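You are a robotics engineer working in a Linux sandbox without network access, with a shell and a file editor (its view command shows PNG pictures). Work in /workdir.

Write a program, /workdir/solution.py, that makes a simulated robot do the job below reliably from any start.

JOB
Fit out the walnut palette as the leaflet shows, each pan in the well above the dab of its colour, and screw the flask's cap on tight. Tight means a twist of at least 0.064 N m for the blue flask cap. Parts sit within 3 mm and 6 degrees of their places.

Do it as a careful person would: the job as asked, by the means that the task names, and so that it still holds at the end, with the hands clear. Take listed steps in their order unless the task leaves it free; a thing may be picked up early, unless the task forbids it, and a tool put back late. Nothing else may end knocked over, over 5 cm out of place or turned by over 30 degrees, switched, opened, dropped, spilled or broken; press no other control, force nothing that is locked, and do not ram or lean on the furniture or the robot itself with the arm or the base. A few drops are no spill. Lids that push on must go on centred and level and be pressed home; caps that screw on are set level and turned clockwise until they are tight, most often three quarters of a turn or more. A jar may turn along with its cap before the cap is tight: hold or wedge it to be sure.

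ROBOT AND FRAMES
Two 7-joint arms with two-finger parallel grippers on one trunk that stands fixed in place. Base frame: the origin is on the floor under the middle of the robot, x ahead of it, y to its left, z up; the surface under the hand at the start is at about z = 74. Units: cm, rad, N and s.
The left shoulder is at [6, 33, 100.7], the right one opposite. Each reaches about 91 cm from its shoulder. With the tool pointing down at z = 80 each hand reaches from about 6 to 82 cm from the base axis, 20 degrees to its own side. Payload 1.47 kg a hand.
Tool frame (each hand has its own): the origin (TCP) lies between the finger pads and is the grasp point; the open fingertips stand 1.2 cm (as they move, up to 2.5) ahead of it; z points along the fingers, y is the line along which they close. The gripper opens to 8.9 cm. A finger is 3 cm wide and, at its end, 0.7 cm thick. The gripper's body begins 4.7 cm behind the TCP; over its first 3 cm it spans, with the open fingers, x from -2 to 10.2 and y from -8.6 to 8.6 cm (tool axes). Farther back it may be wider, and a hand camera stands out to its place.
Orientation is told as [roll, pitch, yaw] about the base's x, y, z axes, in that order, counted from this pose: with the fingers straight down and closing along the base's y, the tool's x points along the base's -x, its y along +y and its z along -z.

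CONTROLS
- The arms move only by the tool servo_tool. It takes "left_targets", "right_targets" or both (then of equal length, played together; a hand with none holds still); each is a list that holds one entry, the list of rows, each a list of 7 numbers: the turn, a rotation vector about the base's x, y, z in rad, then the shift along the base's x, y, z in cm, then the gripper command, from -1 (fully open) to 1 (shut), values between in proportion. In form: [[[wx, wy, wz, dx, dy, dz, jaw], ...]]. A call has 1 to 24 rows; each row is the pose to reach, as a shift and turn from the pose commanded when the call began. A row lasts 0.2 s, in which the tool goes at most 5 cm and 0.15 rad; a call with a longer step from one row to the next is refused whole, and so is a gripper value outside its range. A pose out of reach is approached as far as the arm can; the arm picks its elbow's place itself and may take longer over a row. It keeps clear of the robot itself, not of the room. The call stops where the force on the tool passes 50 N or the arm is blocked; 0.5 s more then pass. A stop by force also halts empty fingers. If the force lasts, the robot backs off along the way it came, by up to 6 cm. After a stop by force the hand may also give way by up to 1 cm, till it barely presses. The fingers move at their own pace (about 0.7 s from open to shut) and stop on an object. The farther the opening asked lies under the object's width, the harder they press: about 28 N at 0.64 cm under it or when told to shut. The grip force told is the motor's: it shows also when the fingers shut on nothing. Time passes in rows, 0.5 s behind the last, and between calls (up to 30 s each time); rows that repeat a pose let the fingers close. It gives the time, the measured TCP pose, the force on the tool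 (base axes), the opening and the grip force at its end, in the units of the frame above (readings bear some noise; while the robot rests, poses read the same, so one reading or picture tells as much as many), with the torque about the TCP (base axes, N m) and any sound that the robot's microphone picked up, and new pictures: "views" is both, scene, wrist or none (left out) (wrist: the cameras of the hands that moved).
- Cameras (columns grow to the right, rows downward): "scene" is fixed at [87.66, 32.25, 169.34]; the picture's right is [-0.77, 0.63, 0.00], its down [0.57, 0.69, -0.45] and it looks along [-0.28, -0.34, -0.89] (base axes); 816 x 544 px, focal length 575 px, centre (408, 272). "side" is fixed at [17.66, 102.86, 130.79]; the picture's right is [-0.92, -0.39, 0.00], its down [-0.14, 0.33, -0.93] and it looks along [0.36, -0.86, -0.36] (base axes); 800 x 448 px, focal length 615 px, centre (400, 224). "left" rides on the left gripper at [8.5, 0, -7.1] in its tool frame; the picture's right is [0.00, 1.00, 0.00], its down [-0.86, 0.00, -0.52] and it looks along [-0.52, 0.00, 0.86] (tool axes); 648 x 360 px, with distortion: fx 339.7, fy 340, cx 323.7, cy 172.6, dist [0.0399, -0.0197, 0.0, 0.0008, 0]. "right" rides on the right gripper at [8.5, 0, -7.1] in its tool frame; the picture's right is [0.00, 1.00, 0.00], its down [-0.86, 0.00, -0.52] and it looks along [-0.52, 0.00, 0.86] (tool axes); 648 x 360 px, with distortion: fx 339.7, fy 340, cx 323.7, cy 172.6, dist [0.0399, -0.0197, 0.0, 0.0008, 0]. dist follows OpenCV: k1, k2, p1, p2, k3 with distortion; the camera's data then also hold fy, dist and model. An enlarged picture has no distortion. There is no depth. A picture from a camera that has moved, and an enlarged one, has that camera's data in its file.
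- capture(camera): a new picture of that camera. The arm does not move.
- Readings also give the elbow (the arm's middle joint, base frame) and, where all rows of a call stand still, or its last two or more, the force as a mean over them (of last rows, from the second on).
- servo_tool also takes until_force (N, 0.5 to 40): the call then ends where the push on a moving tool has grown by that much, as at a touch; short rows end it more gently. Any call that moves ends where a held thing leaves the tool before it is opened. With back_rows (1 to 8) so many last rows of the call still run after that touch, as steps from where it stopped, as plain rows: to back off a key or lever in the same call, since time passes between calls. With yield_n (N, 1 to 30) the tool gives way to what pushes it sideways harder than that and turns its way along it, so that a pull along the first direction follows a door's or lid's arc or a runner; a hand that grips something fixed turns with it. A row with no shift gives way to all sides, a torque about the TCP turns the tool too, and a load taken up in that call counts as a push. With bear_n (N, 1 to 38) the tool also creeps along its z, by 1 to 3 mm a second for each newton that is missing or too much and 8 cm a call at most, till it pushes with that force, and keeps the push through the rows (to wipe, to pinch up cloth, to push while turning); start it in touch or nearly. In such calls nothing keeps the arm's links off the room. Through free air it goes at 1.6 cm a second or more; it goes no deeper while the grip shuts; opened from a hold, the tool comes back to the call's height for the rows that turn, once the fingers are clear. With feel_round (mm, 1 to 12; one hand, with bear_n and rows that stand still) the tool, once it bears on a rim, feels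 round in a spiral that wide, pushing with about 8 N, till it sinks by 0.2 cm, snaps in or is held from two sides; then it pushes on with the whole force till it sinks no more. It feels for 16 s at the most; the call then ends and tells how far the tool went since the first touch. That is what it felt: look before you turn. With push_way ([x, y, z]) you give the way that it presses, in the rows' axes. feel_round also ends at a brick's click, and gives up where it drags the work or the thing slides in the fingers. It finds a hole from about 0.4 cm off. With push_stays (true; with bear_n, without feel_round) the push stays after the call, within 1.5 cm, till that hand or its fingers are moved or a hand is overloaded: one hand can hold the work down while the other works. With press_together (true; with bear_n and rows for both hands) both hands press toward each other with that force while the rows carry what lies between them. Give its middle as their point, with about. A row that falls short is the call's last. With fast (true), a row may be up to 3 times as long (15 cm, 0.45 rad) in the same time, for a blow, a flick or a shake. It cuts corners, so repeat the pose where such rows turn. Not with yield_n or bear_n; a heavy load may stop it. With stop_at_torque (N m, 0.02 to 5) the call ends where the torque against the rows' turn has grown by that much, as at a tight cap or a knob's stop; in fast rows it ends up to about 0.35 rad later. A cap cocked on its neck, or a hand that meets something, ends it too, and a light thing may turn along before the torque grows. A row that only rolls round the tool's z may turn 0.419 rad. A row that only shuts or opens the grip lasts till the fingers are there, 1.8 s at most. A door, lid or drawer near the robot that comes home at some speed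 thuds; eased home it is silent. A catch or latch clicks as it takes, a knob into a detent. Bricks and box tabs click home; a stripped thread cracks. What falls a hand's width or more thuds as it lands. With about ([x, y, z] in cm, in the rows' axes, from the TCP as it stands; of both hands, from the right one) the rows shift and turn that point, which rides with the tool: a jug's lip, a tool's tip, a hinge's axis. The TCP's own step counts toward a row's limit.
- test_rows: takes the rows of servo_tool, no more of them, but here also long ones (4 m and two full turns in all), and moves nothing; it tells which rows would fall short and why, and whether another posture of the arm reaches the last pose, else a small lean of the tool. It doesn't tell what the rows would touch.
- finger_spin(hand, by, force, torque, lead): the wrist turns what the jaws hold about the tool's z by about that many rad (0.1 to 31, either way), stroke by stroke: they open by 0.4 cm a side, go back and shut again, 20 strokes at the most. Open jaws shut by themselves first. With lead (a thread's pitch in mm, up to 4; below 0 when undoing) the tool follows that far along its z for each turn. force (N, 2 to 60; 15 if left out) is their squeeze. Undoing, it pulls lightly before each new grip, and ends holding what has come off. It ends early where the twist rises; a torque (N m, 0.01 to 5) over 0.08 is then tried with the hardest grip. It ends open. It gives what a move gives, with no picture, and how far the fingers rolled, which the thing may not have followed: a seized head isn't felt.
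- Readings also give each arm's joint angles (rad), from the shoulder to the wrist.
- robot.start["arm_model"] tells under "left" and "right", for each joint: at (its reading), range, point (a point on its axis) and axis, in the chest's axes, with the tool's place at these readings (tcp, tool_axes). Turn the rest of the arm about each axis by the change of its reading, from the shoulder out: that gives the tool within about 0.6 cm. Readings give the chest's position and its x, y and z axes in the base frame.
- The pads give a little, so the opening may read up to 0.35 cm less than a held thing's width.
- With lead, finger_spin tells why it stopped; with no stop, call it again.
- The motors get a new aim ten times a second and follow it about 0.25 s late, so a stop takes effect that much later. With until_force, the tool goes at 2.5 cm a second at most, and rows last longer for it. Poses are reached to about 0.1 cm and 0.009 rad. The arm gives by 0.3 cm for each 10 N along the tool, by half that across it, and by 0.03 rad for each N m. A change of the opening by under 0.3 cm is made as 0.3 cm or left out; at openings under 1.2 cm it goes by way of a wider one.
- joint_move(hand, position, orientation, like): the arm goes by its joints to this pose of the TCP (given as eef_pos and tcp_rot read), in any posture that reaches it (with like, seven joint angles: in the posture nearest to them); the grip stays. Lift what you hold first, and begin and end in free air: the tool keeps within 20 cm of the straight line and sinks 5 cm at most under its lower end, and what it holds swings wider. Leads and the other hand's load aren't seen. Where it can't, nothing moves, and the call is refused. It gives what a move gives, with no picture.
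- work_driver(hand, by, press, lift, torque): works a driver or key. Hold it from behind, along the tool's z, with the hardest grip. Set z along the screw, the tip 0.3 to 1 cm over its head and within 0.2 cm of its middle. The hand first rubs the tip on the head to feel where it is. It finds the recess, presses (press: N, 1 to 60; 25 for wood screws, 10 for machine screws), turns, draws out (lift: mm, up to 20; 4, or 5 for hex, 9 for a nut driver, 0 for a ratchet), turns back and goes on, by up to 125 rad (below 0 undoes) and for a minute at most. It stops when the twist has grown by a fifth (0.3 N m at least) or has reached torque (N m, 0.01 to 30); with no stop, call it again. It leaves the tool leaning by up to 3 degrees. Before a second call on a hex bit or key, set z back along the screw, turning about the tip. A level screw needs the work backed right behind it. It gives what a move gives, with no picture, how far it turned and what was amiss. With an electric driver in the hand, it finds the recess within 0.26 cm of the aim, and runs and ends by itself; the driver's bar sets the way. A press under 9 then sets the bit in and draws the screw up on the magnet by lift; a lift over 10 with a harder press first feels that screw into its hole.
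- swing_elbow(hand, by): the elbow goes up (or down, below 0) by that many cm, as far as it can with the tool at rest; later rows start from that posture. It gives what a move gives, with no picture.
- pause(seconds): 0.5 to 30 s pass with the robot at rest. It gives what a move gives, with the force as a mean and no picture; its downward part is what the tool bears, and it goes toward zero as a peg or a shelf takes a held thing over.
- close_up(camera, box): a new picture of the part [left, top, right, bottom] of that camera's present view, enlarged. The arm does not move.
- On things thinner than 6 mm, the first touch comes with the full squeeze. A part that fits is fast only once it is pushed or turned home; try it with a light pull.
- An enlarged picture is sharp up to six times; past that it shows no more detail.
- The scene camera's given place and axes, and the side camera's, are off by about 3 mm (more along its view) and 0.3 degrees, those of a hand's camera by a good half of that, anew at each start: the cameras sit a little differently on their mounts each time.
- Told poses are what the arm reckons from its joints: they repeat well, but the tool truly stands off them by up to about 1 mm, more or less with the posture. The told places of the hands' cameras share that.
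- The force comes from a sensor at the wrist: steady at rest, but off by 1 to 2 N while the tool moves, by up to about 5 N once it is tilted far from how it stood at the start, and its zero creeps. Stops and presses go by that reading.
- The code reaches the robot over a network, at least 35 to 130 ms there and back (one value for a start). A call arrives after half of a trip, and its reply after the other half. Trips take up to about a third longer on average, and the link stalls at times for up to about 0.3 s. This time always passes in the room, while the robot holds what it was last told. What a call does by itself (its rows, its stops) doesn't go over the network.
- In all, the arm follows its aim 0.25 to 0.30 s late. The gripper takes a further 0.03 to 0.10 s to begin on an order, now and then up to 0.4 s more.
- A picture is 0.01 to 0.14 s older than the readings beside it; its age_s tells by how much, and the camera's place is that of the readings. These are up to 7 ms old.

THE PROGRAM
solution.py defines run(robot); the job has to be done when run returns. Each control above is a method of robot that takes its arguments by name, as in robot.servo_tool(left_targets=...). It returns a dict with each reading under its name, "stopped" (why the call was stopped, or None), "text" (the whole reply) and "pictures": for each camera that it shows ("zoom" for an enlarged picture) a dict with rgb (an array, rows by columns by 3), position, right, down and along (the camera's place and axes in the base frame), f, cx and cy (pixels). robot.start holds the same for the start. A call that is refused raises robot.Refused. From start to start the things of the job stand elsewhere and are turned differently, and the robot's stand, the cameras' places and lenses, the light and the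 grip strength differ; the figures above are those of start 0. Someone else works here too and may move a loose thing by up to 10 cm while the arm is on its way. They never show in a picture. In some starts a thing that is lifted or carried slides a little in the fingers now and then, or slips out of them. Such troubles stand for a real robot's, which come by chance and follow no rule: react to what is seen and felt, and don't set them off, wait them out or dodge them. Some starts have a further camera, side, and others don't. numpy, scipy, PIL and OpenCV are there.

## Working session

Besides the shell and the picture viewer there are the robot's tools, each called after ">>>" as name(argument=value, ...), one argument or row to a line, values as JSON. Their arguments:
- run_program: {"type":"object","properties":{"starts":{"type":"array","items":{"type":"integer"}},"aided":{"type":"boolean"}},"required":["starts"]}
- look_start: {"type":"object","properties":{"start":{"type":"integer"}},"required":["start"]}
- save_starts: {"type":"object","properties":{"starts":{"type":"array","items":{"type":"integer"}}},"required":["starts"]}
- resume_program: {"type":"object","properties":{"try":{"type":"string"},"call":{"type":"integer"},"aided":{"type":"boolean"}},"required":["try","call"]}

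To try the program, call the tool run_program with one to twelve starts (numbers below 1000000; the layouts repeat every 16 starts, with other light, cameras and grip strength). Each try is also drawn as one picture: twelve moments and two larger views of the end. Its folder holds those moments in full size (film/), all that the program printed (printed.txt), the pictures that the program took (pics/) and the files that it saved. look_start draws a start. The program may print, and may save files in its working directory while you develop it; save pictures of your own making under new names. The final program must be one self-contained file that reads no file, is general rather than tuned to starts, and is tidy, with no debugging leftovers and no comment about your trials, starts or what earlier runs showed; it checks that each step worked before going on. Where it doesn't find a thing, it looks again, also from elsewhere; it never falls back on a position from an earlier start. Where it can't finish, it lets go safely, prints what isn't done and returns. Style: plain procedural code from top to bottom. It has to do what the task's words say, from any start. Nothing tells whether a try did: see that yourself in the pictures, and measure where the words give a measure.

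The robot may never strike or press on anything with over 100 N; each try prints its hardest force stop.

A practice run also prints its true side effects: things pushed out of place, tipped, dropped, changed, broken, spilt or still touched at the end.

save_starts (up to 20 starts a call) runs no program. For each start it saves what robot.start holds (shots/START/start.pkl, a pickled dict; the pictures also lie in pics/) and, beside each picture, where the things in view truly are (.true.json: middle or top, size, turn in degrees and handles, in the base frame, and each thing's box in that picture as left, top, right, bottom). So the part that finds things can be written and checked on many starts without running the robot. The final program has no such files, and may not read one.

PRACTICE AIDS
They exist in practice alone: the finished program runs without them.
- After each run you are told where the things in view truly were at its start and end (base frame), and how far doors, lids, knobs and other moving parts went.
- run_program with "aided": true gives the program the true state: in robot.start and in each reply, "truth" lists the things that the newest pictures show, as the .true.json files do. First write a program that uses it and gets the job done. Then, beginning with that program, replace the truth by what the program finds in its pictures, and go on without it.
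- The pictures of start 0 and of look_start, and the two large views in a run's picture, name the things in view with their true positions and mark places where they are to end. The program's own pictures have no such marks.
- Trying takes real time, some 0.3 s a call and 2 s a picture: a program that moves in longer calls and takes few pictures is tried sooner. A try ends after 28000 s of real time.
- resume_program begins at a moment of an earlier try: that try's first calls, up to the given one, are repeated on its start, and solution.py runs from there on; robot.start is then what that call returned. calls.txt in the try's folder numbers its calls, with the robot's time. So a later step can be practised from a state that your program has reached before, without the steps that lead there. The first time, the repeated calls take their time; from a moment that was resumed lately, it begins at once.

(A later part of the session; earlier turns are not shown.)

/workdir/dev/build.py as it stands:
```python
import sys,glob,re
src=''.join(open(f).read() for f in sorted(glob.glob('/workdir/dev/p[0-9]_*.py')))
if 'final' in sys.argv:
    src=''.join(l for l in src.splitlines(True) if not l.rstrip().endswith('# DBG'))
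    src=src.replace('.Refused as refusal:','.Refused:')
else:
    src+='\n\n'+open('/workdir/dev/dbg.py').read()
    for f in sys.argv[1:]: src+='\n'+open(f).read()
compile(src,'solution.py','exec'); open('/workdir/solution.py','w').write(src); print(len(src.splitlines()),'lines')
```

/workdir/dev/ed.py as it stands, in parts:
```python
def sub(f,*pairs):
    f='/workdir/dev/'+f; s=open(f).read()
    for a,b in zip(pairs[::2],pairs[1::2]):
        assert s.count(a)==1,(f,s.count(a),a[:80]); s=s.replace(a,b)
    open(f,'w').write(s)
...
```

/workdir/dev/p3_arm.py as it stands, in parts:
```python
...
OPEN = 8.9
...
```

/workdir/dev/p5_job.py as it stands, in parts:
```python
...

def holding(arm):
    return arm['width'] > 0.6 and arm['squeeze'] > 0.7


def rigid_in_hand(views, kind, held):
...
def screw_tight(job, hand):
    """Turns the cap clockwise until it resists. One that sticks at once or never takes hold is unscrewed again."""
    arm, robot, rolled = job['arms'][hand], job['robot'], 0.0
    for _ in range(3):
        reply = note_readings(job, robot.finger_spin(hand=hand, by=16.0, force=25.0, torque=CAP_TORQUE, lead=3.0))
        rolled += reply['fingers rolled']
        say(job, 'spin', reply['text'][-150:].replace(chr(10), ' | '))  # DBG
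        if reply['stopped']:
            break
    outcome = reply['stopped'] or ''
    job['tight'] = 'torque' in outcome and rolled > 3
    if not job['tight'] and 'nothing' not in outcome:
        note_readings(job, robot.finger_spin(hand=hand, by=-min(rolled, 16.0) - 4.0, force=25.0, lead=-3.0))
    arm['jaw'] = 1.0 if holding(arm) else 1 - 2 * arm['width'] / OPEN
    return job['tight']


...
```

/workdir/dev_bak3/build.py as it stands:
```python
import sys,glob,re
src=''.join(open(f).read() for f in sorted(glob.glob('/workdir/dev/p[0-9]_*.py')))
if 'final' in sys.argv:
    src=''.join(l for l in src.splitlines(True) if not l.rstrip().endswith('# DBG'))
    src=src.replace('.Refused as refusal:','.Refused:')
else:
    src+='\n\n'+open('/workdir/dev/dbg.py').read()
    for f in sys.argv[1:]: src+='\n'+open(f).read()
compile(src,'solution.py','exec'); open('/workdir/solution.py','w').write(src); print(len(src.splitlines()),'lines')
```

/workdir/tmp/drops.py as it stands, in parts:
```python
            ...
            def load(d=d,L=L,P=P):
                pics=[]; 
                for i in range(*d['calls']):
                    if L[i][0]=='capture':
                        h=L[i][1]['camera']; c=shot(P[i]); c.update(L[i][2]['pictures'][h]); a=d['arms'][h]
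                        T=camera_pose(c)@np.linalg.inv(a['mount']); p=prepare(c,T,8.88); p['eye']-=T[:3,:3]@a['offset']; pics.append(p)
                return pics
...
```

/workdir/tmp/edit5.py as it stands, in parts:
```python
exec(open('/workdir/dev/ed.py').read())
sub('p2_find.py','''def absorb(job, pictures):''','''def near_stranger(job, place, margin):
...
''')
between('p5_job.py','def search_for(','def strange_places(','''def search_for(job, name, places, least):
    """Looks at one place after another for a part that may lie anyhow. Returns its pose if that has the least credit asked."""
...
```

```bash
cd /workdir && cat dev/p2_grope.py dev/p4_plan.py dev/p4_rescue.py
```

```text
# ---------------------------------------------------------------- finding parts that have fallen

def middle_of(kind, where):
    return apply(where, (0, 0, SIZES[kind][2] / 2))


def turned(kind, where, vector):
    """A part's pose after a turn about its middle."""
    return pose(middle_of(kind, where), vector) @ shifted(where, -middle_of(kind, where))


def known_bodies(job, leave):
    loose = [bodies_of(KINDS[name], thing['pose']) for name, thing in loose_parts(job).items() if name != leave]
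    return placed_bodies(job, job['palette'], leave) + sum(loose, [])


def relief_of(job, leave):
    """A map of the heights of the table, the palette with its pockets, and all known parts but one."""
    relief = np.full((1600, 1100), TABLE_Z, np.float32)
    pockets = [bodies_of(KINDS[name], job['palette'] @ seat_of(job, name))[0] for name in job['seats']]
    for bodies, pick in ((bodies_of('palette', job['palette'])[:1], np.max), (pockets, np.min), (known_bodies(job, leave), np.max)):
        for body in bodies:
            cv2.fillConvexPoly(relief, cv2.convexHull(((body[:, :2] + (0, 80)) * 10).round().astype(np.int32)), float(pick(body[:, 2])))
    return cv2.erode(relief, np.ones((3, 3), np.uint8))


def mark_oddities(job, name, picture):
    """Marks what in a picture is neither table nor wood nor a known part, and mutes all other edges."""
    palette = bodies_of('palette', job['palette'])
    known = known_bodies(job, name) + palette[-2:]
    expected, board = [cv2.dilate(painted(picture, bodies).astype(np.uint8), np.ones((5, 5), np.uint8)) > 0 for bodies in (known, palette[:1])]
    tone = np.log(picture['soft'] / picture['white'] + 10)
    red, blue = tone[..., 0] - tone[..., 1], tone[..., 1] - tone[..., 2]
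    wood = board & (red > 0.13) & (red < 0.75) & (blue > 0.25 * red) & (blue < 1.3 * red)
    picture['odd'] = (np.select([picture['table'], expected, wood], [-1.0, 0.3, -0.5], 1.0) * picture['open']).astype(np.float32)
    loudness = np.where(cv2.dilate(picture['odd'], np.ones((5, 5), np.uint8)) > 0, 1.0, 0.4) * picture['open']
    for body in known + palette[:2]:
        cv2.polylines(loudness, [(project(picture, rim(picture, body)).clip(-2e3, 2e3) * 8).astype(np.int32)], True, 0.3, 3, shift=3)
    loudness[[0, -1]] = loudness[:, [0, -1]] = 0
    picture['novel'] = picture['field'] * loudness[..., None].astype(np.float32)


def ways_to_lie(kind):
    """For each face that a part may lie on: its poses at all turns, with its middle at the origin."""
    faces = [((0, 0, 0), PERIODS[kind]), ((np.pi, 0, 0), PERIODS[kind]), ((np.pi / 2, 0, 0), 2 * np.pi), ((0, np.pi / 2, 0), 2 * np.pi)]
    if kind == 'brush':
        faces = [((0, slope, 0), 2 * np.pi) for slope in (0, 0.16, -0.16)]
    for vector, period in faces[:4 if PERIODS[kind] else 3]:
        yield [level(0, 0, 0, yaw) @ pose(vector=vector) @ pose((0, 0, -SIZES[kind][2] / 2))
               for yaw in np.arange(0, period or 0.1, max(0.6 / SIZES[kind].max(), 0.08))]


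def match(pictures, kind, guesses, shifts, blur):
    """The pose that does best in all the pictures, among the guesses moved by each of the shifts."""
    fields = [cv2.GaussianBlur(picture['novel'], (0, 0), blur * pixels_per_cm(picture, guesses[0])) for picture in pictures]
    best = (-np.inf, guesses[0])
    for guess in guesses:
        scores = np.zeros(len(shifts))
        for picture, field in zip(pictures, fields):
            points, ways = outline(picture, kind, guess, SIZES[kind].max() / 10)
            values = sample(field, project(picture, points + shifts[:, None]))
            scores += values.reshape(len(shifts), -1) @ doubled(normals_at(picture, points, ways)).ravel() / len(points) ** 0.5
        if scores.max() > best[0]:
            best = (scores.max(), shifted(guess, shifts[scores.argmax()]))
    return best[1]


def refit(pictures, kind, where, play, lift=0.5):
    """Fits a pose to all the pictures; it may tilt by about the play (rad), and rise or sink by about the lift."""
    upward = np.abs(where[2, :3])
    spins = (play + 0.2 * upward) * (kind != 'brush', 1, PERIODS[kind] > 0) + 0.002
    return fit([(picture, picture['fingers']) for picture in pictures], kind, where, np.r_[0.5 + (lift - 0.5) * upward, spins])


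def settle(pictures, kind, where):
    """Tilts, turns and shifts a rough pose until it fits all the pictures."""
    step = 0.12 + SIZES[kind].max() / 30
    shifts = np.array(list(itertools.product(range(-2, 3), repeat=3))) * step
    for angle in np.array([1.0, 0.6, 0.35]) * (0.22 if kind in ('brush', 'dish') else 0.35):
        guesses = [turned(kind, where, np.multiply(way, angle)) for way in itertools.product((-1, 0, 1), repeat=3)]
        where = match(pictures, kind, guesses, shifts * (0.5 + angle), 0.4 * step)
    if kind == 'brush':
        where = turned(kind, where, where[:3, 0] * np.arctan2(-where[2, 1], where[2, 2]))
    return refit(pictures, kind, where, 0.15)


def face_up(kind, where):
    """The normal, in the part's own axes, of the face that is on top once it has tipped onto a level surface, and how surely so."""
    up = where[2, :3]
    if kind == 'brush':
        return np.array([0.0, 0.0, 1.0]), 1.0
    faces = np.eye(3) if PERIODS[kind] else np.array([np.r_[up[:2] / (np.linalg.norm(up[:2]) + 1e-9), 0], (0, 0, 1)])
    pulls = np.abs(faces @ (up / SIZES[kind]))
    return faces[pulls.argmax()] * np.sign(faces[pulls.argmax()] @ up), 1 - np.sort(pulls)[-2] / pulls.max()


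def flattened(kind, where):
    return turned(kind, where, Rotation.align_vectors([(0, 0, 1)], [where[:3, :3] @ face_up(kind, where)[0]])[0].as_rotvec())


def rested(pictures, kind, where):
    """Fits a pose in which a part lies flat on what is under it."""
    where = refit(pictures, kind, flattened(kind, where), 0)
    gap = over_relief(pictures[0]['relief'], cloud(kind, where)).min()
    return refit(pictures, kind, shifted(where, (0, 0, -gap)), 0, 0.01) if abs(gap) < 0.5 else where


def colour_mark(picture, name, where):
    """A bonus where the colour in the picture suits a part at this pose, a penalty where it does not."""
    kind, beside = KINDS[name], np.median(picture['rgb'][picture['table']], axis=0)
    if kind == 'brush':
        seen = colour_at(picture, apply(where, [(x, 0, 0.6) for x in np.arange(-5.5, 1.5, 0.5)]))
        return 0.1 - 2 * min(colour_misfit(picture, seen, beside, 0.45, name), 0.2)
    if kind != 'pan':
        return 0.0
    facing = where[:3, 2] @ (picture['eye'] - where[:3, 3]) / np.linalg.norm(picture['eye'] - where[:3, 3])
    seen = colour_at(picture, apply(where, box(0.8, 1.6, *[SIZES['pan'][2] * (facing > 0)] * 2)))
    paint, white = [colour_misfit(picture, seen, beside, 0.45, colour) for colour in (name, 'flask')]
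    return facing * np.clip(white - paint, -0.15, 0.15) - abs(facing) * min(paint, white, 0.3)


def credit(job, pictures, name, where):
    """How well a part at this pose explains the pictures and rests on what is there; about 1 for a good match."""
    kind, marks, shares = KINDS[name], [], []
    for picture in pictures:
        points, ways = outline(picture, kind, where, 0.2)
        hull = rim(picture, np.vstack(bodies_of(kind, where)))
        detail = 1.0 if kind == 'pan' else 0.2 * len(points) / np.linalg.norm(hull - np.roll(hull, 1, axis=0), axis=1).sum()
        seen = in_sight(picture, points, picture['fingers'])
        if seen.mean() > 0.25:
            pixels, normals, scale = project(picture, points[seen]), normals_at(picture, points[seen], ways[seen]), pixels_per_cm(picture, where)
            edges = ((sample(picture['field'], pixels) + sample(picture['novel'], pixels)) * doubled(normals)).sum(axis=1).mean() / 2
            misses = np.minimum(np.abs(edge_offsets(picture, pixels, normals, 2.0)[0]) / scale, 0.2)
            marks.append(0.5 + (edges - 0.45) * np.sqrt(detail) - 5 * np.mean(misses ** 2) + colour_mark(picture, name, where))
            shares.append(seen.mean())
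    mark = np.dot(marks, shares) / max(sum(shares), 1.0) + (0.05 if kind == 'sponge' else 0.02) * abs(where[2, 2])
    if sits_well(job, name, where):
        return mark + 0.05 + 0.15 * (name in job['felt'])
    gap = over_relief(pictures[0]['relief'], cloud(kind, where)).min()
    flat = np.allclose(flattened(kind, where), where, atol=0.03)
    return mark + 0.05 * flat - 0.5 * max(0.0, abs(gap) - 0.25) - 0.3 * near_stranger(job, middle_of(kind, where), 0.4)


def odd_spots(job, name, pictures, near):
    """Points within 22 cm of a place where the middle of a fallen part might be, the likeliest first."""
    size = SIZES[KINDS[name]]
    step = 0.12 + size.max() / 30
    line, relief = np.arange(-22, 22, step), relief_of(job, name)
    spots = np.stack(np.meshgrid(line + near[0], line + near[1], TABLE_Z + np.arange(0.55, 8, step)), axis=-1)
    odd, views = 0.0, 0.0
    for picture in pictures:
        picture.update(relief=relief, seat=job['palette'] @ seat_of(job, name))
        mark_oddities(job, name, picture)
        pixels = project(picture, spots)
        inside = in_frame(picture, pixels)
        odd = odd + inside * sample(cv2.GaussianBlur(picture['odd'], (0, 0), 2 * size.min()), pixels)
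        views = views + inside * sample(picture['open'].astype(np.float32), pixels)
    odd, heights = odd / np.maximum(views, 2), over_relief(relief, spots)
    taken = sample(((chart(job)[0] > 1.5) | job['strangers']).astype(np.float32), (spots - CELLS[0, 0])[..., 1::-1] / CELL)
    keep = (odd > 0.05) & (heights > 0.3 * size.min()) & (heights < size.max() / 2 + 1.5) & (taken < 0.5)
    return spots[keep][np.argsort(-odd[keep] / (1 + (np.linalg.norm(spots[keep][:, :2] - near[:2], axis=1) / 10) ** 2))]


def find_fallen(job, name, pictures, near):
    """The credit and the pose of a part that lies anyhow near a place."""
    kind, spots, seat = KINDS[name], odd_spots(job, name, pictures, near), job['palette'] @ seat_of(job, name)
    seated = refit(pictures, kind, seat, 0, 0.05)
    found = [(credit(job, pictures, name, seated), seated)]

    def consider(rough):
        tilted = settle(pictures, kind, rough)
        for where in (tilted, rested(pictures, kind, tilted), rested(pictures, kind, rough)):
            found.append((credit(job, pictures, name, where), where))
        found.sort(key=lambda entry: -entry[0])

    consider(seat)
    for _ in range(10):
        if len(spots) and found[0][0] < 0.85:
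            close = np.linalg.norm(spots[:, :2] - spots[0, :2], axis=1) < 1.5 + SIZES[kind].max() / 3
            for guesses in ways_to_lie(kind):
                consider(match(pictures, kind, [shifted(guess, spots[0]) for guess in guesses], spots[close][:1500] - spots[0],
                               0.05 + SIZES[kind].max() / 75))
            spots = spots[~close]
    consider(turned(kind, found[0][1], np.pi * found[0][1][:3, 2 if kind == 'brush' else 1]))
    job['all'] = [(0, c, w) for c, w in found]  # DBG
    score, where = found[0]
    return score, turned(kind, where, np.pi * where[:3, 0]) if kind == 'sponge' and where[2, 2] < 0 else where


# ---------------------------------------------------------------- planning

HOVER = 7.0
LEANS = (0.0, 0.2, -0.2, 0.42, 0.6, 0.75)


def cloud(kind, where):
    """Points that fill a thing."""
    length, width, height = SIZES[kind]
    lines = [np.linspace(-size / 2, size / 2, int(size / 0.45) + 2) for size in (length, width)]
    points = np.array(list(itertools.product(*lines, (height,) if kind == 'palette' else (0, height / 2, height))))
    if not PERIODS[kind]:
        points[:, :2] /= np.maximum(1, np.linalg.norm(points[:, :2], axis=1, keepdims=True) / (length / 2))
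    return apply(where, points)


def footprint(kind, where, margin):
    local = apply(np.linalg.inv(where), CELLS)
    return np.all(np.abs(local - (0, 0, SIZES[kind][2] / 2)) < SIZES[kind] / 2 + margin, axis=2)


def chart(job):
    """For each cell: how far it lies beyond the bare table, and whether something unknown lies on it."""
    things = [(KINDS[name], thing['pose']) for name, thing in loose_parts(job).items()]
    known = np.any([footprint(kind, where, 1.3) for kind, where in things + [('palette', job['palette'])]], axis=0)
    bare = grey_opening((job['bare'] > 0.35 * job['seen']) | known, 5)
    edge = grey_opening(grey_closing((bare * CELLS[..., 0]).max(axis=0), 23), 15)
    clutter = cv2.erode(((job['bare'] == 0) & (job['seen'] > 0) & ~known).astype(np.uint8), np.ones((2, 2), np.uint8)) > 0
    return CELLS[..., 0] - grey_erosion(edge, 7) - 0.8, clutter & (CELLS[..., 0] > 24)


def obstacles(job, leave=None, with_palette=True):
    """Points of all that a hand must keep clear of. Beyond the bare table, leaflets and walls are taken to rise steeply."""
    beyond, clutter = chart(job)
    heights = np.where(beyond > 0, np.minimum(1.75 * beyond, 26), 2.6 * clutter)
    points = [(CELLS + heights[..., None] * (0, 0, 1))[heights > 0]]
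    points += [cloud(KINDS[name], thing['pose']) for name, thing in loose_parts(job).items() if name != leave]
    points += [cloud(KINDS[name], job['palette'] @ where) for name, where in job['placed'].items() if name != leave]
    return np.vstack(points + [cloud('palette', job['palette'])] * with_palette)


def hand_boxes(width, opening):
    """Lowest and highest corners of boxes round one half of a hand whose fingers move between two openings."""
    tip = fingertip(width)
    return np.array([((-1.58, width / 2, -4.7), (1.58, opening / 2 + 0.7, tip)),
                     ((-1.7, width / 2, -4.7), (1.7, opening / 2 + 1.0, tip - 1.6)),
                     ((-1.9, 0, -4.7), (1.9, max(opening / 2 + 1.6, 5.0), tip - 4.6)),
                     ((-2.2, 0, -12), (2.2, 6.5 + opening / 4, -4.7)), ((0, 0, -12), (10.4, 3.0, -4.7)), ((-5, 0, -35), (5, 5, -7.7))])


def headroom(tool, width, opening):
    """How high the hand's lowest corner is over the table."""
    boxes = hand_boxes(width, opening)
    boxes[:, 0, 1] = -boxes[:, 1, 1]
    return tool[2, 3] + (boxes * tool[2, :3]).min(axis=1).sum(axis=1).min() - TABLE_Z


def clearance(points, tool, width, opening, load=None):
    """The least gap between the points and a hand, with the points of its load."""
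    near = points[np.abs(points[:, :2] - tool[:2, 3]).max(axis=1) < 17]
    local = apply(np.linalg.inv(tool), near)
    folded = np.column_stack([local[:, 0], np.abs(local[:, 1]), local[:, 2]])
    gaps = [np.maximum(low - folded, folded - high).max(axis=1).min(initial=9) for low, high in hand_boxes(width, opening)]
    if load is not None:
        gaps.append(np.maximum(load.min(axis=0) - local, local - load.max(axis=0)).max(axis=1).min(initial=9))
    return min(gaps)


def crowding(gap):
    return np.inf if gap < -0.1 else 1.5 * max(0.0, 0.35 - gap) + 0.7 * max(0.0, 0.8 - gap)


def strain(arm, tool, points, width, opening):
    """How awkward it is to work at this pose and above it; infinite where it can't be done."""
    shoulder, wrist = arm['points'][0, :2], tool[:2, 3] - 28 * tool[:2, 2]
    # Under a leaning hand the elbow swings out the way of the wrist.
    elbow, walls = (shoulder + wrist) / 2 - 13 * tool[:2, 2], points[points[:, 2] > TABLE_Z + 25, :2]
    if (abs(lean_and_wrist(arm, tool)[1]) > 2.75 or np.linalg.norm(wrist - shoulder) > 76
            or np.linalg.norm(walls - elbow, axis=1).min(initial=99) < 17):
        return np.inf
    poses = [tool, shifted(tool, (0, 0, HOVER))]
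    cost = crowding(min(clearance(points, where, width, opening) for where in poses))
    for where in poses:
        joints = posture(arm, where) if cost < np.inf else None
        if joints is None or abs(joints[6]) > 2.75 or joints[3] < 0.78:
            return np.inf
        cost += 0.5 * max(0.0, abs(joints[6]) - 2.2) + max(0.0, 1.15 - joints[3])
    return cost


def grips(kind, lean, final):
    """Ways to hold a part with this lean: the tool's pose in the part's frame, the width held and a cost."""
    quarters = {'pan': (0, 2) if final else (0, 1, 2, 3), 'dish': (1, 3), 'brush': (0, 2),
                'cup': np.arange(8) / 2, 'cap': np.arange(8) / 2}.get(kind, (0, 1, 2, 3))
    for quarter in quarters:
        width = 1.12 if kind == 'brush' else SIZES[kind][1 - int(quarter) % 2]
        height = (GRIP_HEIGHTS[kind] if final or kind == 'flask' else min(GRIP_HEIGHTS[kind], 0.3)) + 1.45 * abs(np.sin(lean))
        for shift in (0, 0.4, -0.4) if kind == 'pan' else (0,):
            tool = (level(-1.5 * (kind == 'brush'), 0, 0, quarter * np.pi / 2) @ pose((shift - lean, 0, height), (0, lean, 0))
                    @ DOWN @ pose((0, 0, -fingertip(width))))
            yield {'tool': tool, 'width': width, 'opening': width + 1.5, 'cost': 4 * abs(lean) + 0.5 * abs(shift) + 0.15 * width}


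def variants(kind, where):
    """The poses in which a part looks the same."""
    return [where @ level(0, 0, 0, yaw) for yaw in np.arange(0, 2 * np.pi - 0.01, PERIODS[kind] or np.pi / 4)]


def balking(job, tool):
    """The cost of trying once more a grip like those that have failed on this part."""
    count = sum(apart(tool, other) < 1.5 and abs(tool[:3, 1] @ other[:3, 1]) > 0.97 for other in job['balked'])
    return 2.0 * count if count < 4 else np.inf


def picks(job, kind, source, lean, final, points):
    for (hand, arm), grip in itertools.product(job['arms'].items(), grips(kind, lean, final)):
        for roll in (0, 0.2, -0.2) if kind == 'brush' and not lean else (0,):
            rolled = pose((0, 0, 0.6 + 0.9 * abs(roll)), (roll, 0, 0)) @ pose((0, 0, -0.6))
            tool = source @ rolled @ grip['tool']
            cost = strain(arm, tool, points, grip['width'], grip['opening']) + balking(job, tool)
            if cost < np.inf and clearance(points, tool, grip['width'], grip['opening']) > 0.15:
                yield dict(grip, hand=hand, take=rolled @ grip['tool'], cost=grip['cost'] + cost + 5 * abs(roll))


def best_move(job, name, source, goals, final, points, goal_points, limit=np.inf):
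    """The cheapest way for one hand to take a part from the source to one of the goals, or None."""
    kind, best = KINDS[name], None
    for lean in LEANS:
        if 4 * abs(lean) >= limit or (final and abs(lean) > (0 if kind == 'cap' else 0.3)):
            break
        for pick in sorted(picks(job, kind, source, lean, final, points), key=lambda pick: pick['cost']):
            arm = job['arms'][pick['hand']]
            for goal in goals:
                if pick['cost'] < limit:
                    cost = pick['cost'] + strain(arm, goal @ pick['tool'], goal_points, pick['width'], pick['width'] + 0.7)
                    cost += 0.05 * abs(lean_and_wrist(arm, goal @ pick['tool'])[1] - lean_and_wrist(arm, source @ pick['take'])[1])
                    if cost < limit:
                        best, limit = dict(pick, goal=goal, cost=cost, final=final), cost
    return best


def free_spots(kind, points, start, end):
    """Places on the table with room for a part and a hand, those on the way first."""
    spots = [np.array([x, y]) for x in range(32, 64, 3) for y in range(-36, 37, 3)]
    rooms = [np.linalg.norm(points[:, :2] - spot, axis=1).min() - SIZES[kind].max() / 2 for spot in spots]
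    costs = [np.linalg.norm(spot - start[:2, 3]) + np.linalg.norm(spot - end[:2, 3]) + 0.6 * np.linalg.norm(spot - (38, 0))
             + 8 * max(0.0, 4.5 - room) for spot, room in zip(spots, rooms)]
    return [spots[i] for i in np.argsort(costs) if rooms[i] > 1.5]


def plan(job, name, source):
    """The next move for a part: into its place if one hand can do that well, else to a spot from where one can."""
    kind, seat = KINDS[name], job['palette'] @ seat_of(job, name)
    points, seat_points = obstacles(job, name), obstacles(job, name, with_palette=False)
    direct = best_move(job, name, source, variants(kind, seat), True, points, seat_points)
    limit = direct['cost'] - 1.2 if direct else np.inf
    if limit < 1.0:
        return direct
    for x, y in free_spots(kind, points, source, seat)[:12:2]:
        onward = []
        for yaw in np.arange(0, PERIODS[kind] or 0.1, np.pi / 4):
            move = best_move(job, name, level(x, y, TABLE_Z, yaw), variants(kind, seat), True, points, seat_points, limit)
            onward += [(move['cost'], level(x, y, TABLE_Z, yaw))] if move else []
        least = min((cost for cost, _ in onward), default=0)
        goals = [goal for cost, spot in onward if cost < least + 0.4 for goal in variants(kind, spot)]
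        relay = goals and best_move(job, name, source, goals, False, points, points, limit - least + 0.6)
        if relay:
            return relay
    return direct


def seat_of(job, name):
    """Where a part is to end, in the palette's frame."""
    if name == 'cap':
        return seat_of(job, 'flask') @ pose((0, 0, 5.3))
    return level(*job['seats'][name], PALETTE_HEIGHT - DEPTHS[KINDS[name]], 0)


# ---------------------------------------------------------------- planning for parts that have fallen

def closing_axes(kind, source):
    """The lines along which the fingers may close on a part: direction, width, and the share of its body that they can bear on."""
    length, width, height = SIZES[kind]
    if kind == 'brush':
        axes = [((0, 1, 0), 1.12, (1, 0.3, 0.3))]
    elif PERIODS[kind]:
        axes = [((1, 0, 0), length, 1), ((0, 1, 0), width, 1), ((0, 0, 1), height, (0.5, 0.3, 1) if kind == 'flask' else 1)]
    else:
        angles = np.arctan2(source[2, 1], source[2, 0]) + np.arange(4) * np.pi / 4
        axes = [((np.cos(angle), np.sin(angle), 0), width, (0.3, 0.3, 1)) for angle in angles] + [((0, 0, 1), height, 1)]
    return [(sign * source[:3, :3] @ axis, size, share) for axis, size, share in axes for sign in (1, -1) if abs(source[2, :3] @ axis) < 0.7]


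def downward(across):
    """The steepest way down that is square to the line along which the fingers close."""
    way = np.array([0, 0, -1]) + across[2] * across
    return way / np.linalg.norm(way)


def rescue_grips(kind, source, points):
    """The better ways to grip a part that lies anyhow, for each line of closing and each lean."""
    body, own = max(SHAPES[kind], key=lambda body: np.ptp(body, axis=0).prod()), cloud(kind, source)
    middle, half = (body.max(axis=0) + body.min(axis=0)) / 2, np.ptp(body, axis=0) / 2
    near = points[np.linalg.norm(points[:, :2] - source[:2, 3], axis=1) < 16]
    for across, width, share in closing_axes(kind, source):
        flesh = apply(source, middle + half * share * np.array(list(itertools.product(np.linspace(-0.85, 0.85, 6), repeat=3))))
        centre = apply(source, middle)
        base, tip, options = pose(centre + across * (across @ (middle_of(kind, source) - centre))), fingertip(width), []
        base[:3, :3] = np.column_stack([np.cross(across, downward(across)), across, downward(across)])
        foot = apply(np.linalg.inv(base), own)[:, 2].max()
        for lean, height, shift in itertools.product((0, 0.25, -0.25, 0.5, -0.5, 0.75, 1.0), (0.05, 0.25, 0.55, 0.9, 1.4, 2.0, 2.7),
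                                                     (0, 0.5, -0.5, 1.0, -1.0, 1.6, -1.6, 2.4, -2.4)):
            tool = base @ pose((shift + lean, 0, foot - height - 1.45 * abs(np.sin(lean))), (0, lean, 0)) @ pose((0, 0, -tip))
            x, _, z = apply(np.linalg.inv(tool), flesh).T
            bite = np.mean((np.abs(x) < 1.5) & (z < tip - 0.05))
            if bite > 0.1 and headroom(tool, width, width + 1.0) > 0.0 and clearance(own, tool, width + 1.0, width + 1.0) > 0.3:
                options.append((lean, tool, bite))
        most, ranked = max((bite for _, _, bite in options), default=0), {}
        for (lean, tool, bite), opening in itertools.product(options, np.minimum(width + np.array([1.5, 0.8]), OPEN)):
            if bite > (0.25 if share == 1 else 0.55) * most:
                cost = 2 * (1 - bite / most) + abs(lean) + 3 * abs(across[2]) + 0.5 * (width + 1.5 - opening)
                cost += 2 * max(0.0, 0.2 - headroom(tool, width, opening))
                grip = {'take': np.linalg.inv(source) @ tool, 'width': width, 'opening': opening, 'cost': cost}
                ranked.setdefault(lean, []).append((cost + crowding(clearance(near, tool, width, opening)), grip))
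        for entries in ranked.values():
            yield from [grip for cost, grip in sorted(entries, key=lambda entry: entry[0])[:4] if cost < np.inf]


def landings(kind, held, width):
    """Costs and poses, over the origin, in which to set a held part down so that it ends as nearly upright as it can."""
    options = []
    for lean in np.arange(-0.55, 1.11, 0.05):
        tool = DOWN @ pose(vector=(0, lean, 0))
        where, (face, sure) = tool @ held, face_up(kind, tool @ held)
        lowest = np.vstack(bodies_of(kind, where))[:, 2].min()
        fall = max(0.0, 0.1 + lowest - TABLE_Z - headroom(tool, width, width + 0.7))
        turns = 1 - (abs(face[2]) if kind == 'sponge' else face[2])
        if sure > 0.3 and fall < 0.9:
            cost = 8 * turns + 3 * np.arccos(min(where[2, :3] @ face, 1)) + 2 * fall + abs(lean) + 0.3 * np.abs(face) @ SIZES[kind]
            options.append((cost, shifted(where, (*-middle_of(kind, where)[:2], TABLE_Z + fall - lowest))))
    return sorted(options, key=lambda option: option[0])[:9:2]


def best_landing(arm, options, held, width, points, spots, limit=np.inf):
    """The cost and the pose of the landing that suits this arm best, if one costs less than the limit."""
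    best = (limit, None)
    for (cost, where), (rank, spot), yaw in itertools.product(options, enumerate(spots), np.arange(8) * np.pi / 4):
        if cost + 0.2 * rank < best[0] - 0.1:
            goal = level(*spot, 0, yaw) @ where
            total = cost + 0.2 * rank + strain(arm, goal @ np.linalg.inv(held), points, width, width + 0.7)
            best = (total, goal) if total < best[0] else best
    return best


def rescue(job, name, source):
    """The move that takes a part which lies anyhow to a free spot, turning it up on the way; or None."""
    kind, points = KINDS[name], obstacles(job, name)
    spots, tries, best, limit = free_spots(kind, points, source, source)[:9:3], [], None, np.inf
    for grip in rescue_grips(kind, source, points):
        options = landings(kind, np.linalg.inv(grip['take']), grip['width'])
        grip['cost'] += balking(job, source @ grip['take'])
        tries += [(grip['cost'] + options[0][0], grip, options)] if options else []
    for (least, grip, options), (hand, arm) in itertools.product(sorted(tries, key=lambda entry: entry[0]), job['arms'].items()):
        cost = grip['cost'] + (strain(arm, source @ grip['take'], points, grip['width'], grip['opening']) if least < limit else np.inf)
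        if cost < np.inf:
            onward, goal = best_landing(arm, options, np.linalg.inv(grip['take']), grip['width'], points, spots, limit - cost)
            if goal is not None:
                best, limit = dict(grip, tool=grip['take'], hand=hand, goal=goal, final=False, cost=cost + onward), cost + onward
    return best
```

```bash
cd /workdir && cat dev/dbg.py dev/exp2.py dev/ed.py tmp/summ.py; ls; ls tries 2>/dev/null | tail -30
```

```text
import pickle, time
np.set_printoptions(precision=3, suppress=True, linewidth=250)
class Log:
    def __init__(s,robot):
        s.r=robot; s.start=robot.start; s.Refused=robot.Refused; s.log=[('start',{},s.strip(robot.start))]
    def strip(s,r):
        o={k:v for k,v in r.items() if k!='pictures'}
        o['pictures']={c:{a:b for a,b in p.items() if a!='rgb'} for c,p in (r.get('pictures') or {}).items()}
        return o
    def __getattr__(s,n):
        f=getattr(s.r,n)
        def g(**k):
            r=f(**k); s.log.append((n,k,s.strip(r)))
            if len(s.log)%40==0: s.save()
            return r
        return g
    def save(s): pickle.dump(s.log,open('log.pkl','wb'))
def say(job,*a): print('[%d %.0f]'%(len(getattr(job.get('robot'),'log',[]))-1,job.get('t',0)),*a,flush=True)
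_carry = carry
def carry(job, hand, name, held, goal):
    if 'todo' not in job:
        job['rng'] = rng = np.random.default_rng(int(abs(job['robot'].start['left_eef_pos'][0] * 1000)))
        job['todo'] = {rng.choice(WARM + COOL), rng.choice(['dish', 'sponge']), rng.choice(['brush', 'cup']), 'flask', 'cap'}
    if name not in job['todo']:
        return _carry(job, hand, name, held, goal)
    job['todo'].discard(name)
    arm, share = job['arms'][hand], job['rng'].uniform(0.1, 1)
    path = between(arm, arm['now'], goal @ np.linalg.inv(held), 1.0)
    load, points = cloud(KINDS[name], held), obstacles(job, name)
    tool, options = goal @ np.linalg.inv(held), []
    for z in max(arm['now'][2, 3], tool[2, 3]) + np.arange(0, 12, 1.0):
        start, end = [shifted(where, (0, 0, z - where[2, 3])) for where in (arm['now'], tool)]
        gap = min(clearance(points, where, arm['width'], arm['width'], load) for where in [start] + between(arm, start, end, 1.5))
        options.append((min(gap, 1.3) - 0.01 * z, start, end))
        if gap > 1.3:
            break
    _, start, end = max(options, key=lambda option: option[0])
    glide(job, hand, start, 2.5)
    path = between(arm, arm['now'], end, 2.5)
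    path = path[:max(1, int(share * len(path)) + 1)][:22]
    rows = [[*turn_vector(where[:3, :3] @ arm['now'][:3, :3].T), *(where[:3, 3] - arm['now'][:3, 3]), arm['jaw'] if i < len(path) - 2 else 1 - 2 * (arm['width'] + 1.5) / OPEN] for i, where in enumerate(path)]
    note_readings(job, job['robot'].servo_tool(**{hand + '_targets': [np.array(rows).tolist()]}))
    set_opening(job, hand, arm['width'] + 0.5)
    say(job, 'DROP', name, arm['now'][:3, 3])
    return False
def sub(f,*pairs):
    f='/workdir/dev/'+f; s=open(f).read()
    for a,b in zip(pairs[::2],pairs[1::2]):
        assert s.count(a)==1,(f,s.count(a),a[:80]); s=s.replace(a,b)
    open(f,'w').write(s)
def between(f,a,b,new):
    f='/workdir/dev/'+f; s=open(f).read(); i=s.index(a); j=s.index(b,i) if b else len(s)
    open(f,'w').write(s[:i]+new+s[j:])
import sys,glob,re,collections
W=int(sys.argv[2]) if len(sys.argv)>2 else 150
for d in sorted(glob.glob('/workdir/runs/%s_start*'%sys.argv[1]),key=lambda d:int(d.split('start')[1])):
    if len(sys.argv)>3 and d.split('start')[1] not in sys.argv[3:]: continue
    T=open(d+'/printed.txt').read().splitlines(); print('==',d.split('/')[-1])
    n=collections.Counter(l.split()[3] for l in T if '] insert' in l); print('  tries',' '.join('%s%d'%(k[:3],v) for k,v in n.items() if v>1), 'relays',sum(' relay ' in l for l in T))
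    for l in T:
        s=re.sub(r'(\.\d\d)\d',r'\1',re.sub(' +',' ',l)).replace('the commanded pose is now the measured one','').replace('stopped in ','')
        if re.search('stop |FAILED|no grip|Not done|All parts|refused|Trace|Error|RESCUE|FALLEN|REDO|DROP|File ',l) and 'spin' not in l: print('  ',s[:W])
        elif 'hover' in l:
            m=re.search(r'merit (\S+) moved \[(.*?)\]',l); v=[float(x) for x in m[2].split()]
            if max(map(abs,v))>0.8 or float(m[1])<0.6: print('  ',s[:70])
        elif 'SEATED' in l:
            v=[[float(x) for x in g.split()] for g in re.findall(r'\[(.*?)\]',l)[1:]]
            if sum(x*x for x in v[0])>0.17**2 or sum(x*x for x in v[1])>0.055**2 or v[2][0]<0.62: print('  ',s[:100])
        elif 'spin' in l: print('  ',l.split(']')[0],l[l.index('fingers rolled'):][:80])
dev
dev_bak1
dev_bak2
dev_bak3
mont.py
pics
runs
shots
solution.py
start0
tmp
```

```bash
cd /workdir && cat > tmp/sq.py <<'EOF'
import pickle,glob,sys
for d in sorted(glob.glob('/workdir/runs/01[4-6]_start*')):
    try: L=pickle.load(open(glob.glob(d+'/**/log.pkl',recursive=True)[0],'rb'))
    except Exception as e: print(d,e); continue
    out=[]
    for i,(n,k,r) in enumerate(L):
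        if n!='servo_tool': continue
        for h in ('left','right'):
            if h+'_targets' in k:
                jaw=k[h+'_targets'][0][-1][-1]
                w=(1-jaw)*8.9/2
                if abs(w-1.9)<0.011 or abs(w-3.5)<0.011:
                    out.append('%.2f/%.1f'%(r[h+'_width'],r[h+'_finger_force']))
    print(d.split('/')[-1],' '.join(out))
EOF
python3 tmp/sq.py
```

```text
014_start1 2.05/3.5 2.05/3.7 2.05/3.3 2.05/3.8 2.05/3.5 2.05/3.2 2.05/3.3 2.05/3.3
014_start13 2.03/3.5 2.03/3.2 2.03/2.7 2.03/2.8 2.03/3.5 2.03/3.0 2.03/3.2 2.03/2.9 2.03/3.4
014_start4 2.03/3.5 2.00/3.3 2.03/3.5 2.03/3.7 2.03/3.2 2.03/3.2 2.03/3.6 2.03/3.1
014_start7 1.80/5.0 1.85/5.1 1.85/5.4 1.85/5.1 1.85/5.2 1.85/4.6 1.85/5.1 1.85/4.7 1.96/3.1 1.96/2.8 1.96/3.2 1.96/2.9 1.96/3.4 1.96/2.8 2.00/5.8 1.91/3.7 1.91/3.3 1.91/3.3 1.91/3.2 1.91/3.1 1.91/2.7
015_start0 2.08/4.6 1.95/3.2 1.95/2.9 1.95/3.0 1.95/3.7 1.95/3.4 1.95/3.6
015_start11 2.00/3.7 2.00/3.6 2.00/4.2 2.00/3.9 2.00/3.9 2.00/4.4 2.00/3.7
015_start15 
015_start2 2.02/5.1 1.94/3.8 1.94/3.2 1.94/4.2 1.94/3.8 1.94/3.6 1.94/3.7
015_start3 3.61/2.3 3.56/1.9 3.56/1.8 3.56/2.0 3.56/2.4 3.56/2.2 3.56/1.6 3.56/1.4 3.56/1.8 3.56/2.1 2.00/3.9 2.00/3.2 2.00/3.6 2.00/3.5 2.00/3.5 3.56/2.2 3.56/1.8 3.56/2.3 3.56/1.8 3.56/2.0 3.56/2.2 3.56/2.0 3.56/2.3 3.56/1.2 3.56/1.9 3.56/1.9 3.56/1.9 3.56/1.6 3.56/1.2 3.56/2.3 3.56/2.3 3.56/1.8 3.56/2.4 3.56/2.1 3.56/2.3 3.56/1.7 3.56/2.2 3.61/1.6 3.61/1.7 3.61/1.8 3.61/1.7 3.61/1.9 3.56/1.7 3.56/2.0 3.56/1.8 3.56/2.3 3.56/1.8 3.56/1.7 2.00/3.5 2.00/3.5 2.00/3.4 2.00/4.0 2.00/3.1 2.00/2.6 2.00/3.6 2.05/3.1 2.05/3.8 2.05/3.4 2.05/3.0 2.05/3.4 3.52/1.3 3.52/1.7 3.52/2.1 3.52/2.0 3.52/2.0 3.52/1.8 3.56/1.9 3.56/1.6 3.56/1.7 3.61/2.0 3.61/2.1 3.56/1.5 3.56/2.1 3.56/1.5 3.56/2.3 3.56/1.9 3.56/2.3 3.56/2.2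 3.56/1.8 3.56/1.1 3.61/1.9 3.61/1.6 3.56/1.6 3.56/1.9 3.56/2.0 3.56/2.1 3.56/1.9 3.56/1.3 3.56/2.5 3.56/1.2 3.56/1.6 3.56/2.1 3.61/1.9 2.05/2.9 2.05/2.6 2.05/3.2 2.05/2.7 2.05/3.0 2.05/3.2 2.05/3.2
015_start5 3.56/2.6 3.56/2.4 3.56/2.3 2.03/3.3 2.03/3.0 2.03/3.3 2.03/3.6 2.03/3.4 2.00/3.2 2.03/3.6 2.03/3.7 2.03/3.4 2.03/3.6 2.03/3.9 2.03/3.7 2.03/3.9 3.56/2.5 3.56/1.8 3.56/2.0 3.56/2.1 3.56/1.6 3.56/2.2 3.56/1.8 3.56/1.5 3.56/2.5 3.56/2.2 3.56/2.6 2.03/2.9 2.03/3.1 2.03/4.1 2.03/2.9 2.03/3.3 2.03/2.9 2.03/3.1 2.03/2.8 3.56/2.5 3.56/2.7 3.56/1.7 3.56/1.9 3.56/2.1 3.56/2.4 3.56/2.1 3.56/2.3 3.56/2.3 3.56/2.1 3.56/2.5 2.03/3.5 2.03/3.0 2.03/2.6 2.03/3.0 2.03/3.0 2.03/3.0 2.03/3.5
016_start10 2.04/3.1 2.04/3.2 2.04/4.1 2.04/3.9 2.04/4.1 2.04/3.8 2.04/3.8 2.04/4.6
016_start12 2.05/3.9 2.05/3.5 2.05/3.9 2.05/4.1 2.05/3.7 2.05/3.4 2.05/4.2 2.05/3.8 2.05/3.6
016_start14 2.05/2.5 2.05/3.0 2.05/2.9 2.05/3.4 2.05/3.0 2.05/2.9 2.05/3.1
016_start15 2.01/2.9 2.01/3.5 2.01/3.0 2.01/3.4 2.01/2.8 2.01/3.7 2.01/2.2
016_start19 3.60/2.0 3.56/1.7 3.56/1.6 3.56/1.8 3.56/2.0 3.56/1.9 3.60/2.0 3.40/2.7
016_start6 2.03/2.4 2.03/2.3 2.03/3.1 2.03/2.2 2.03/2.2 2.03/3.3 2.03/2.8
016_start7 1.96/2.6 1.96/2.8 1.96/3.1 1.96/3.7 1.96/3.1 1.96/3.7 1.96/3.4 2.00/3.3 1.96/3.0 1.96/2.7 1.96/2.9 1.96/2.9 2.00/3.2
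016_start8 1.98/2.7 1.98/3.1 1.98/3.3 1.98/3.2 1.98/2.7 1.98/3.5 1.98/2.4
```

```bash
cd /workdir && cat > tmp/fix.py <<'EOF'
exec(open('/workdir/dev/ed.py').read())
sub('p5_job.py', """def holding(arm):
    return arm['width'] > 0.6 and arm['squeeze'] > 0.7
""", """def holding(arm):
    \"\"\"Jaws that are told to shut stay apart only on a part; the sponge, held at a set opening, shows by its push.\"\"\"
    return arm['width'] > 0.6 and (arm['jaw'] == 1 or arm['squeeze'] > 0.7)
""",
"arm['jaw'] = 1.0 if holding(arm) else 1 - 2 * arm['width'] / OPEN", "arm['jaw'] = 1.0 if arm['squeeze'] > 0.7 else 1 - 2 * arm['width'] / OPEN")
EOF
python3 tmp/fix.py && python3 dev/build.py
```

```text
1731 lines
```

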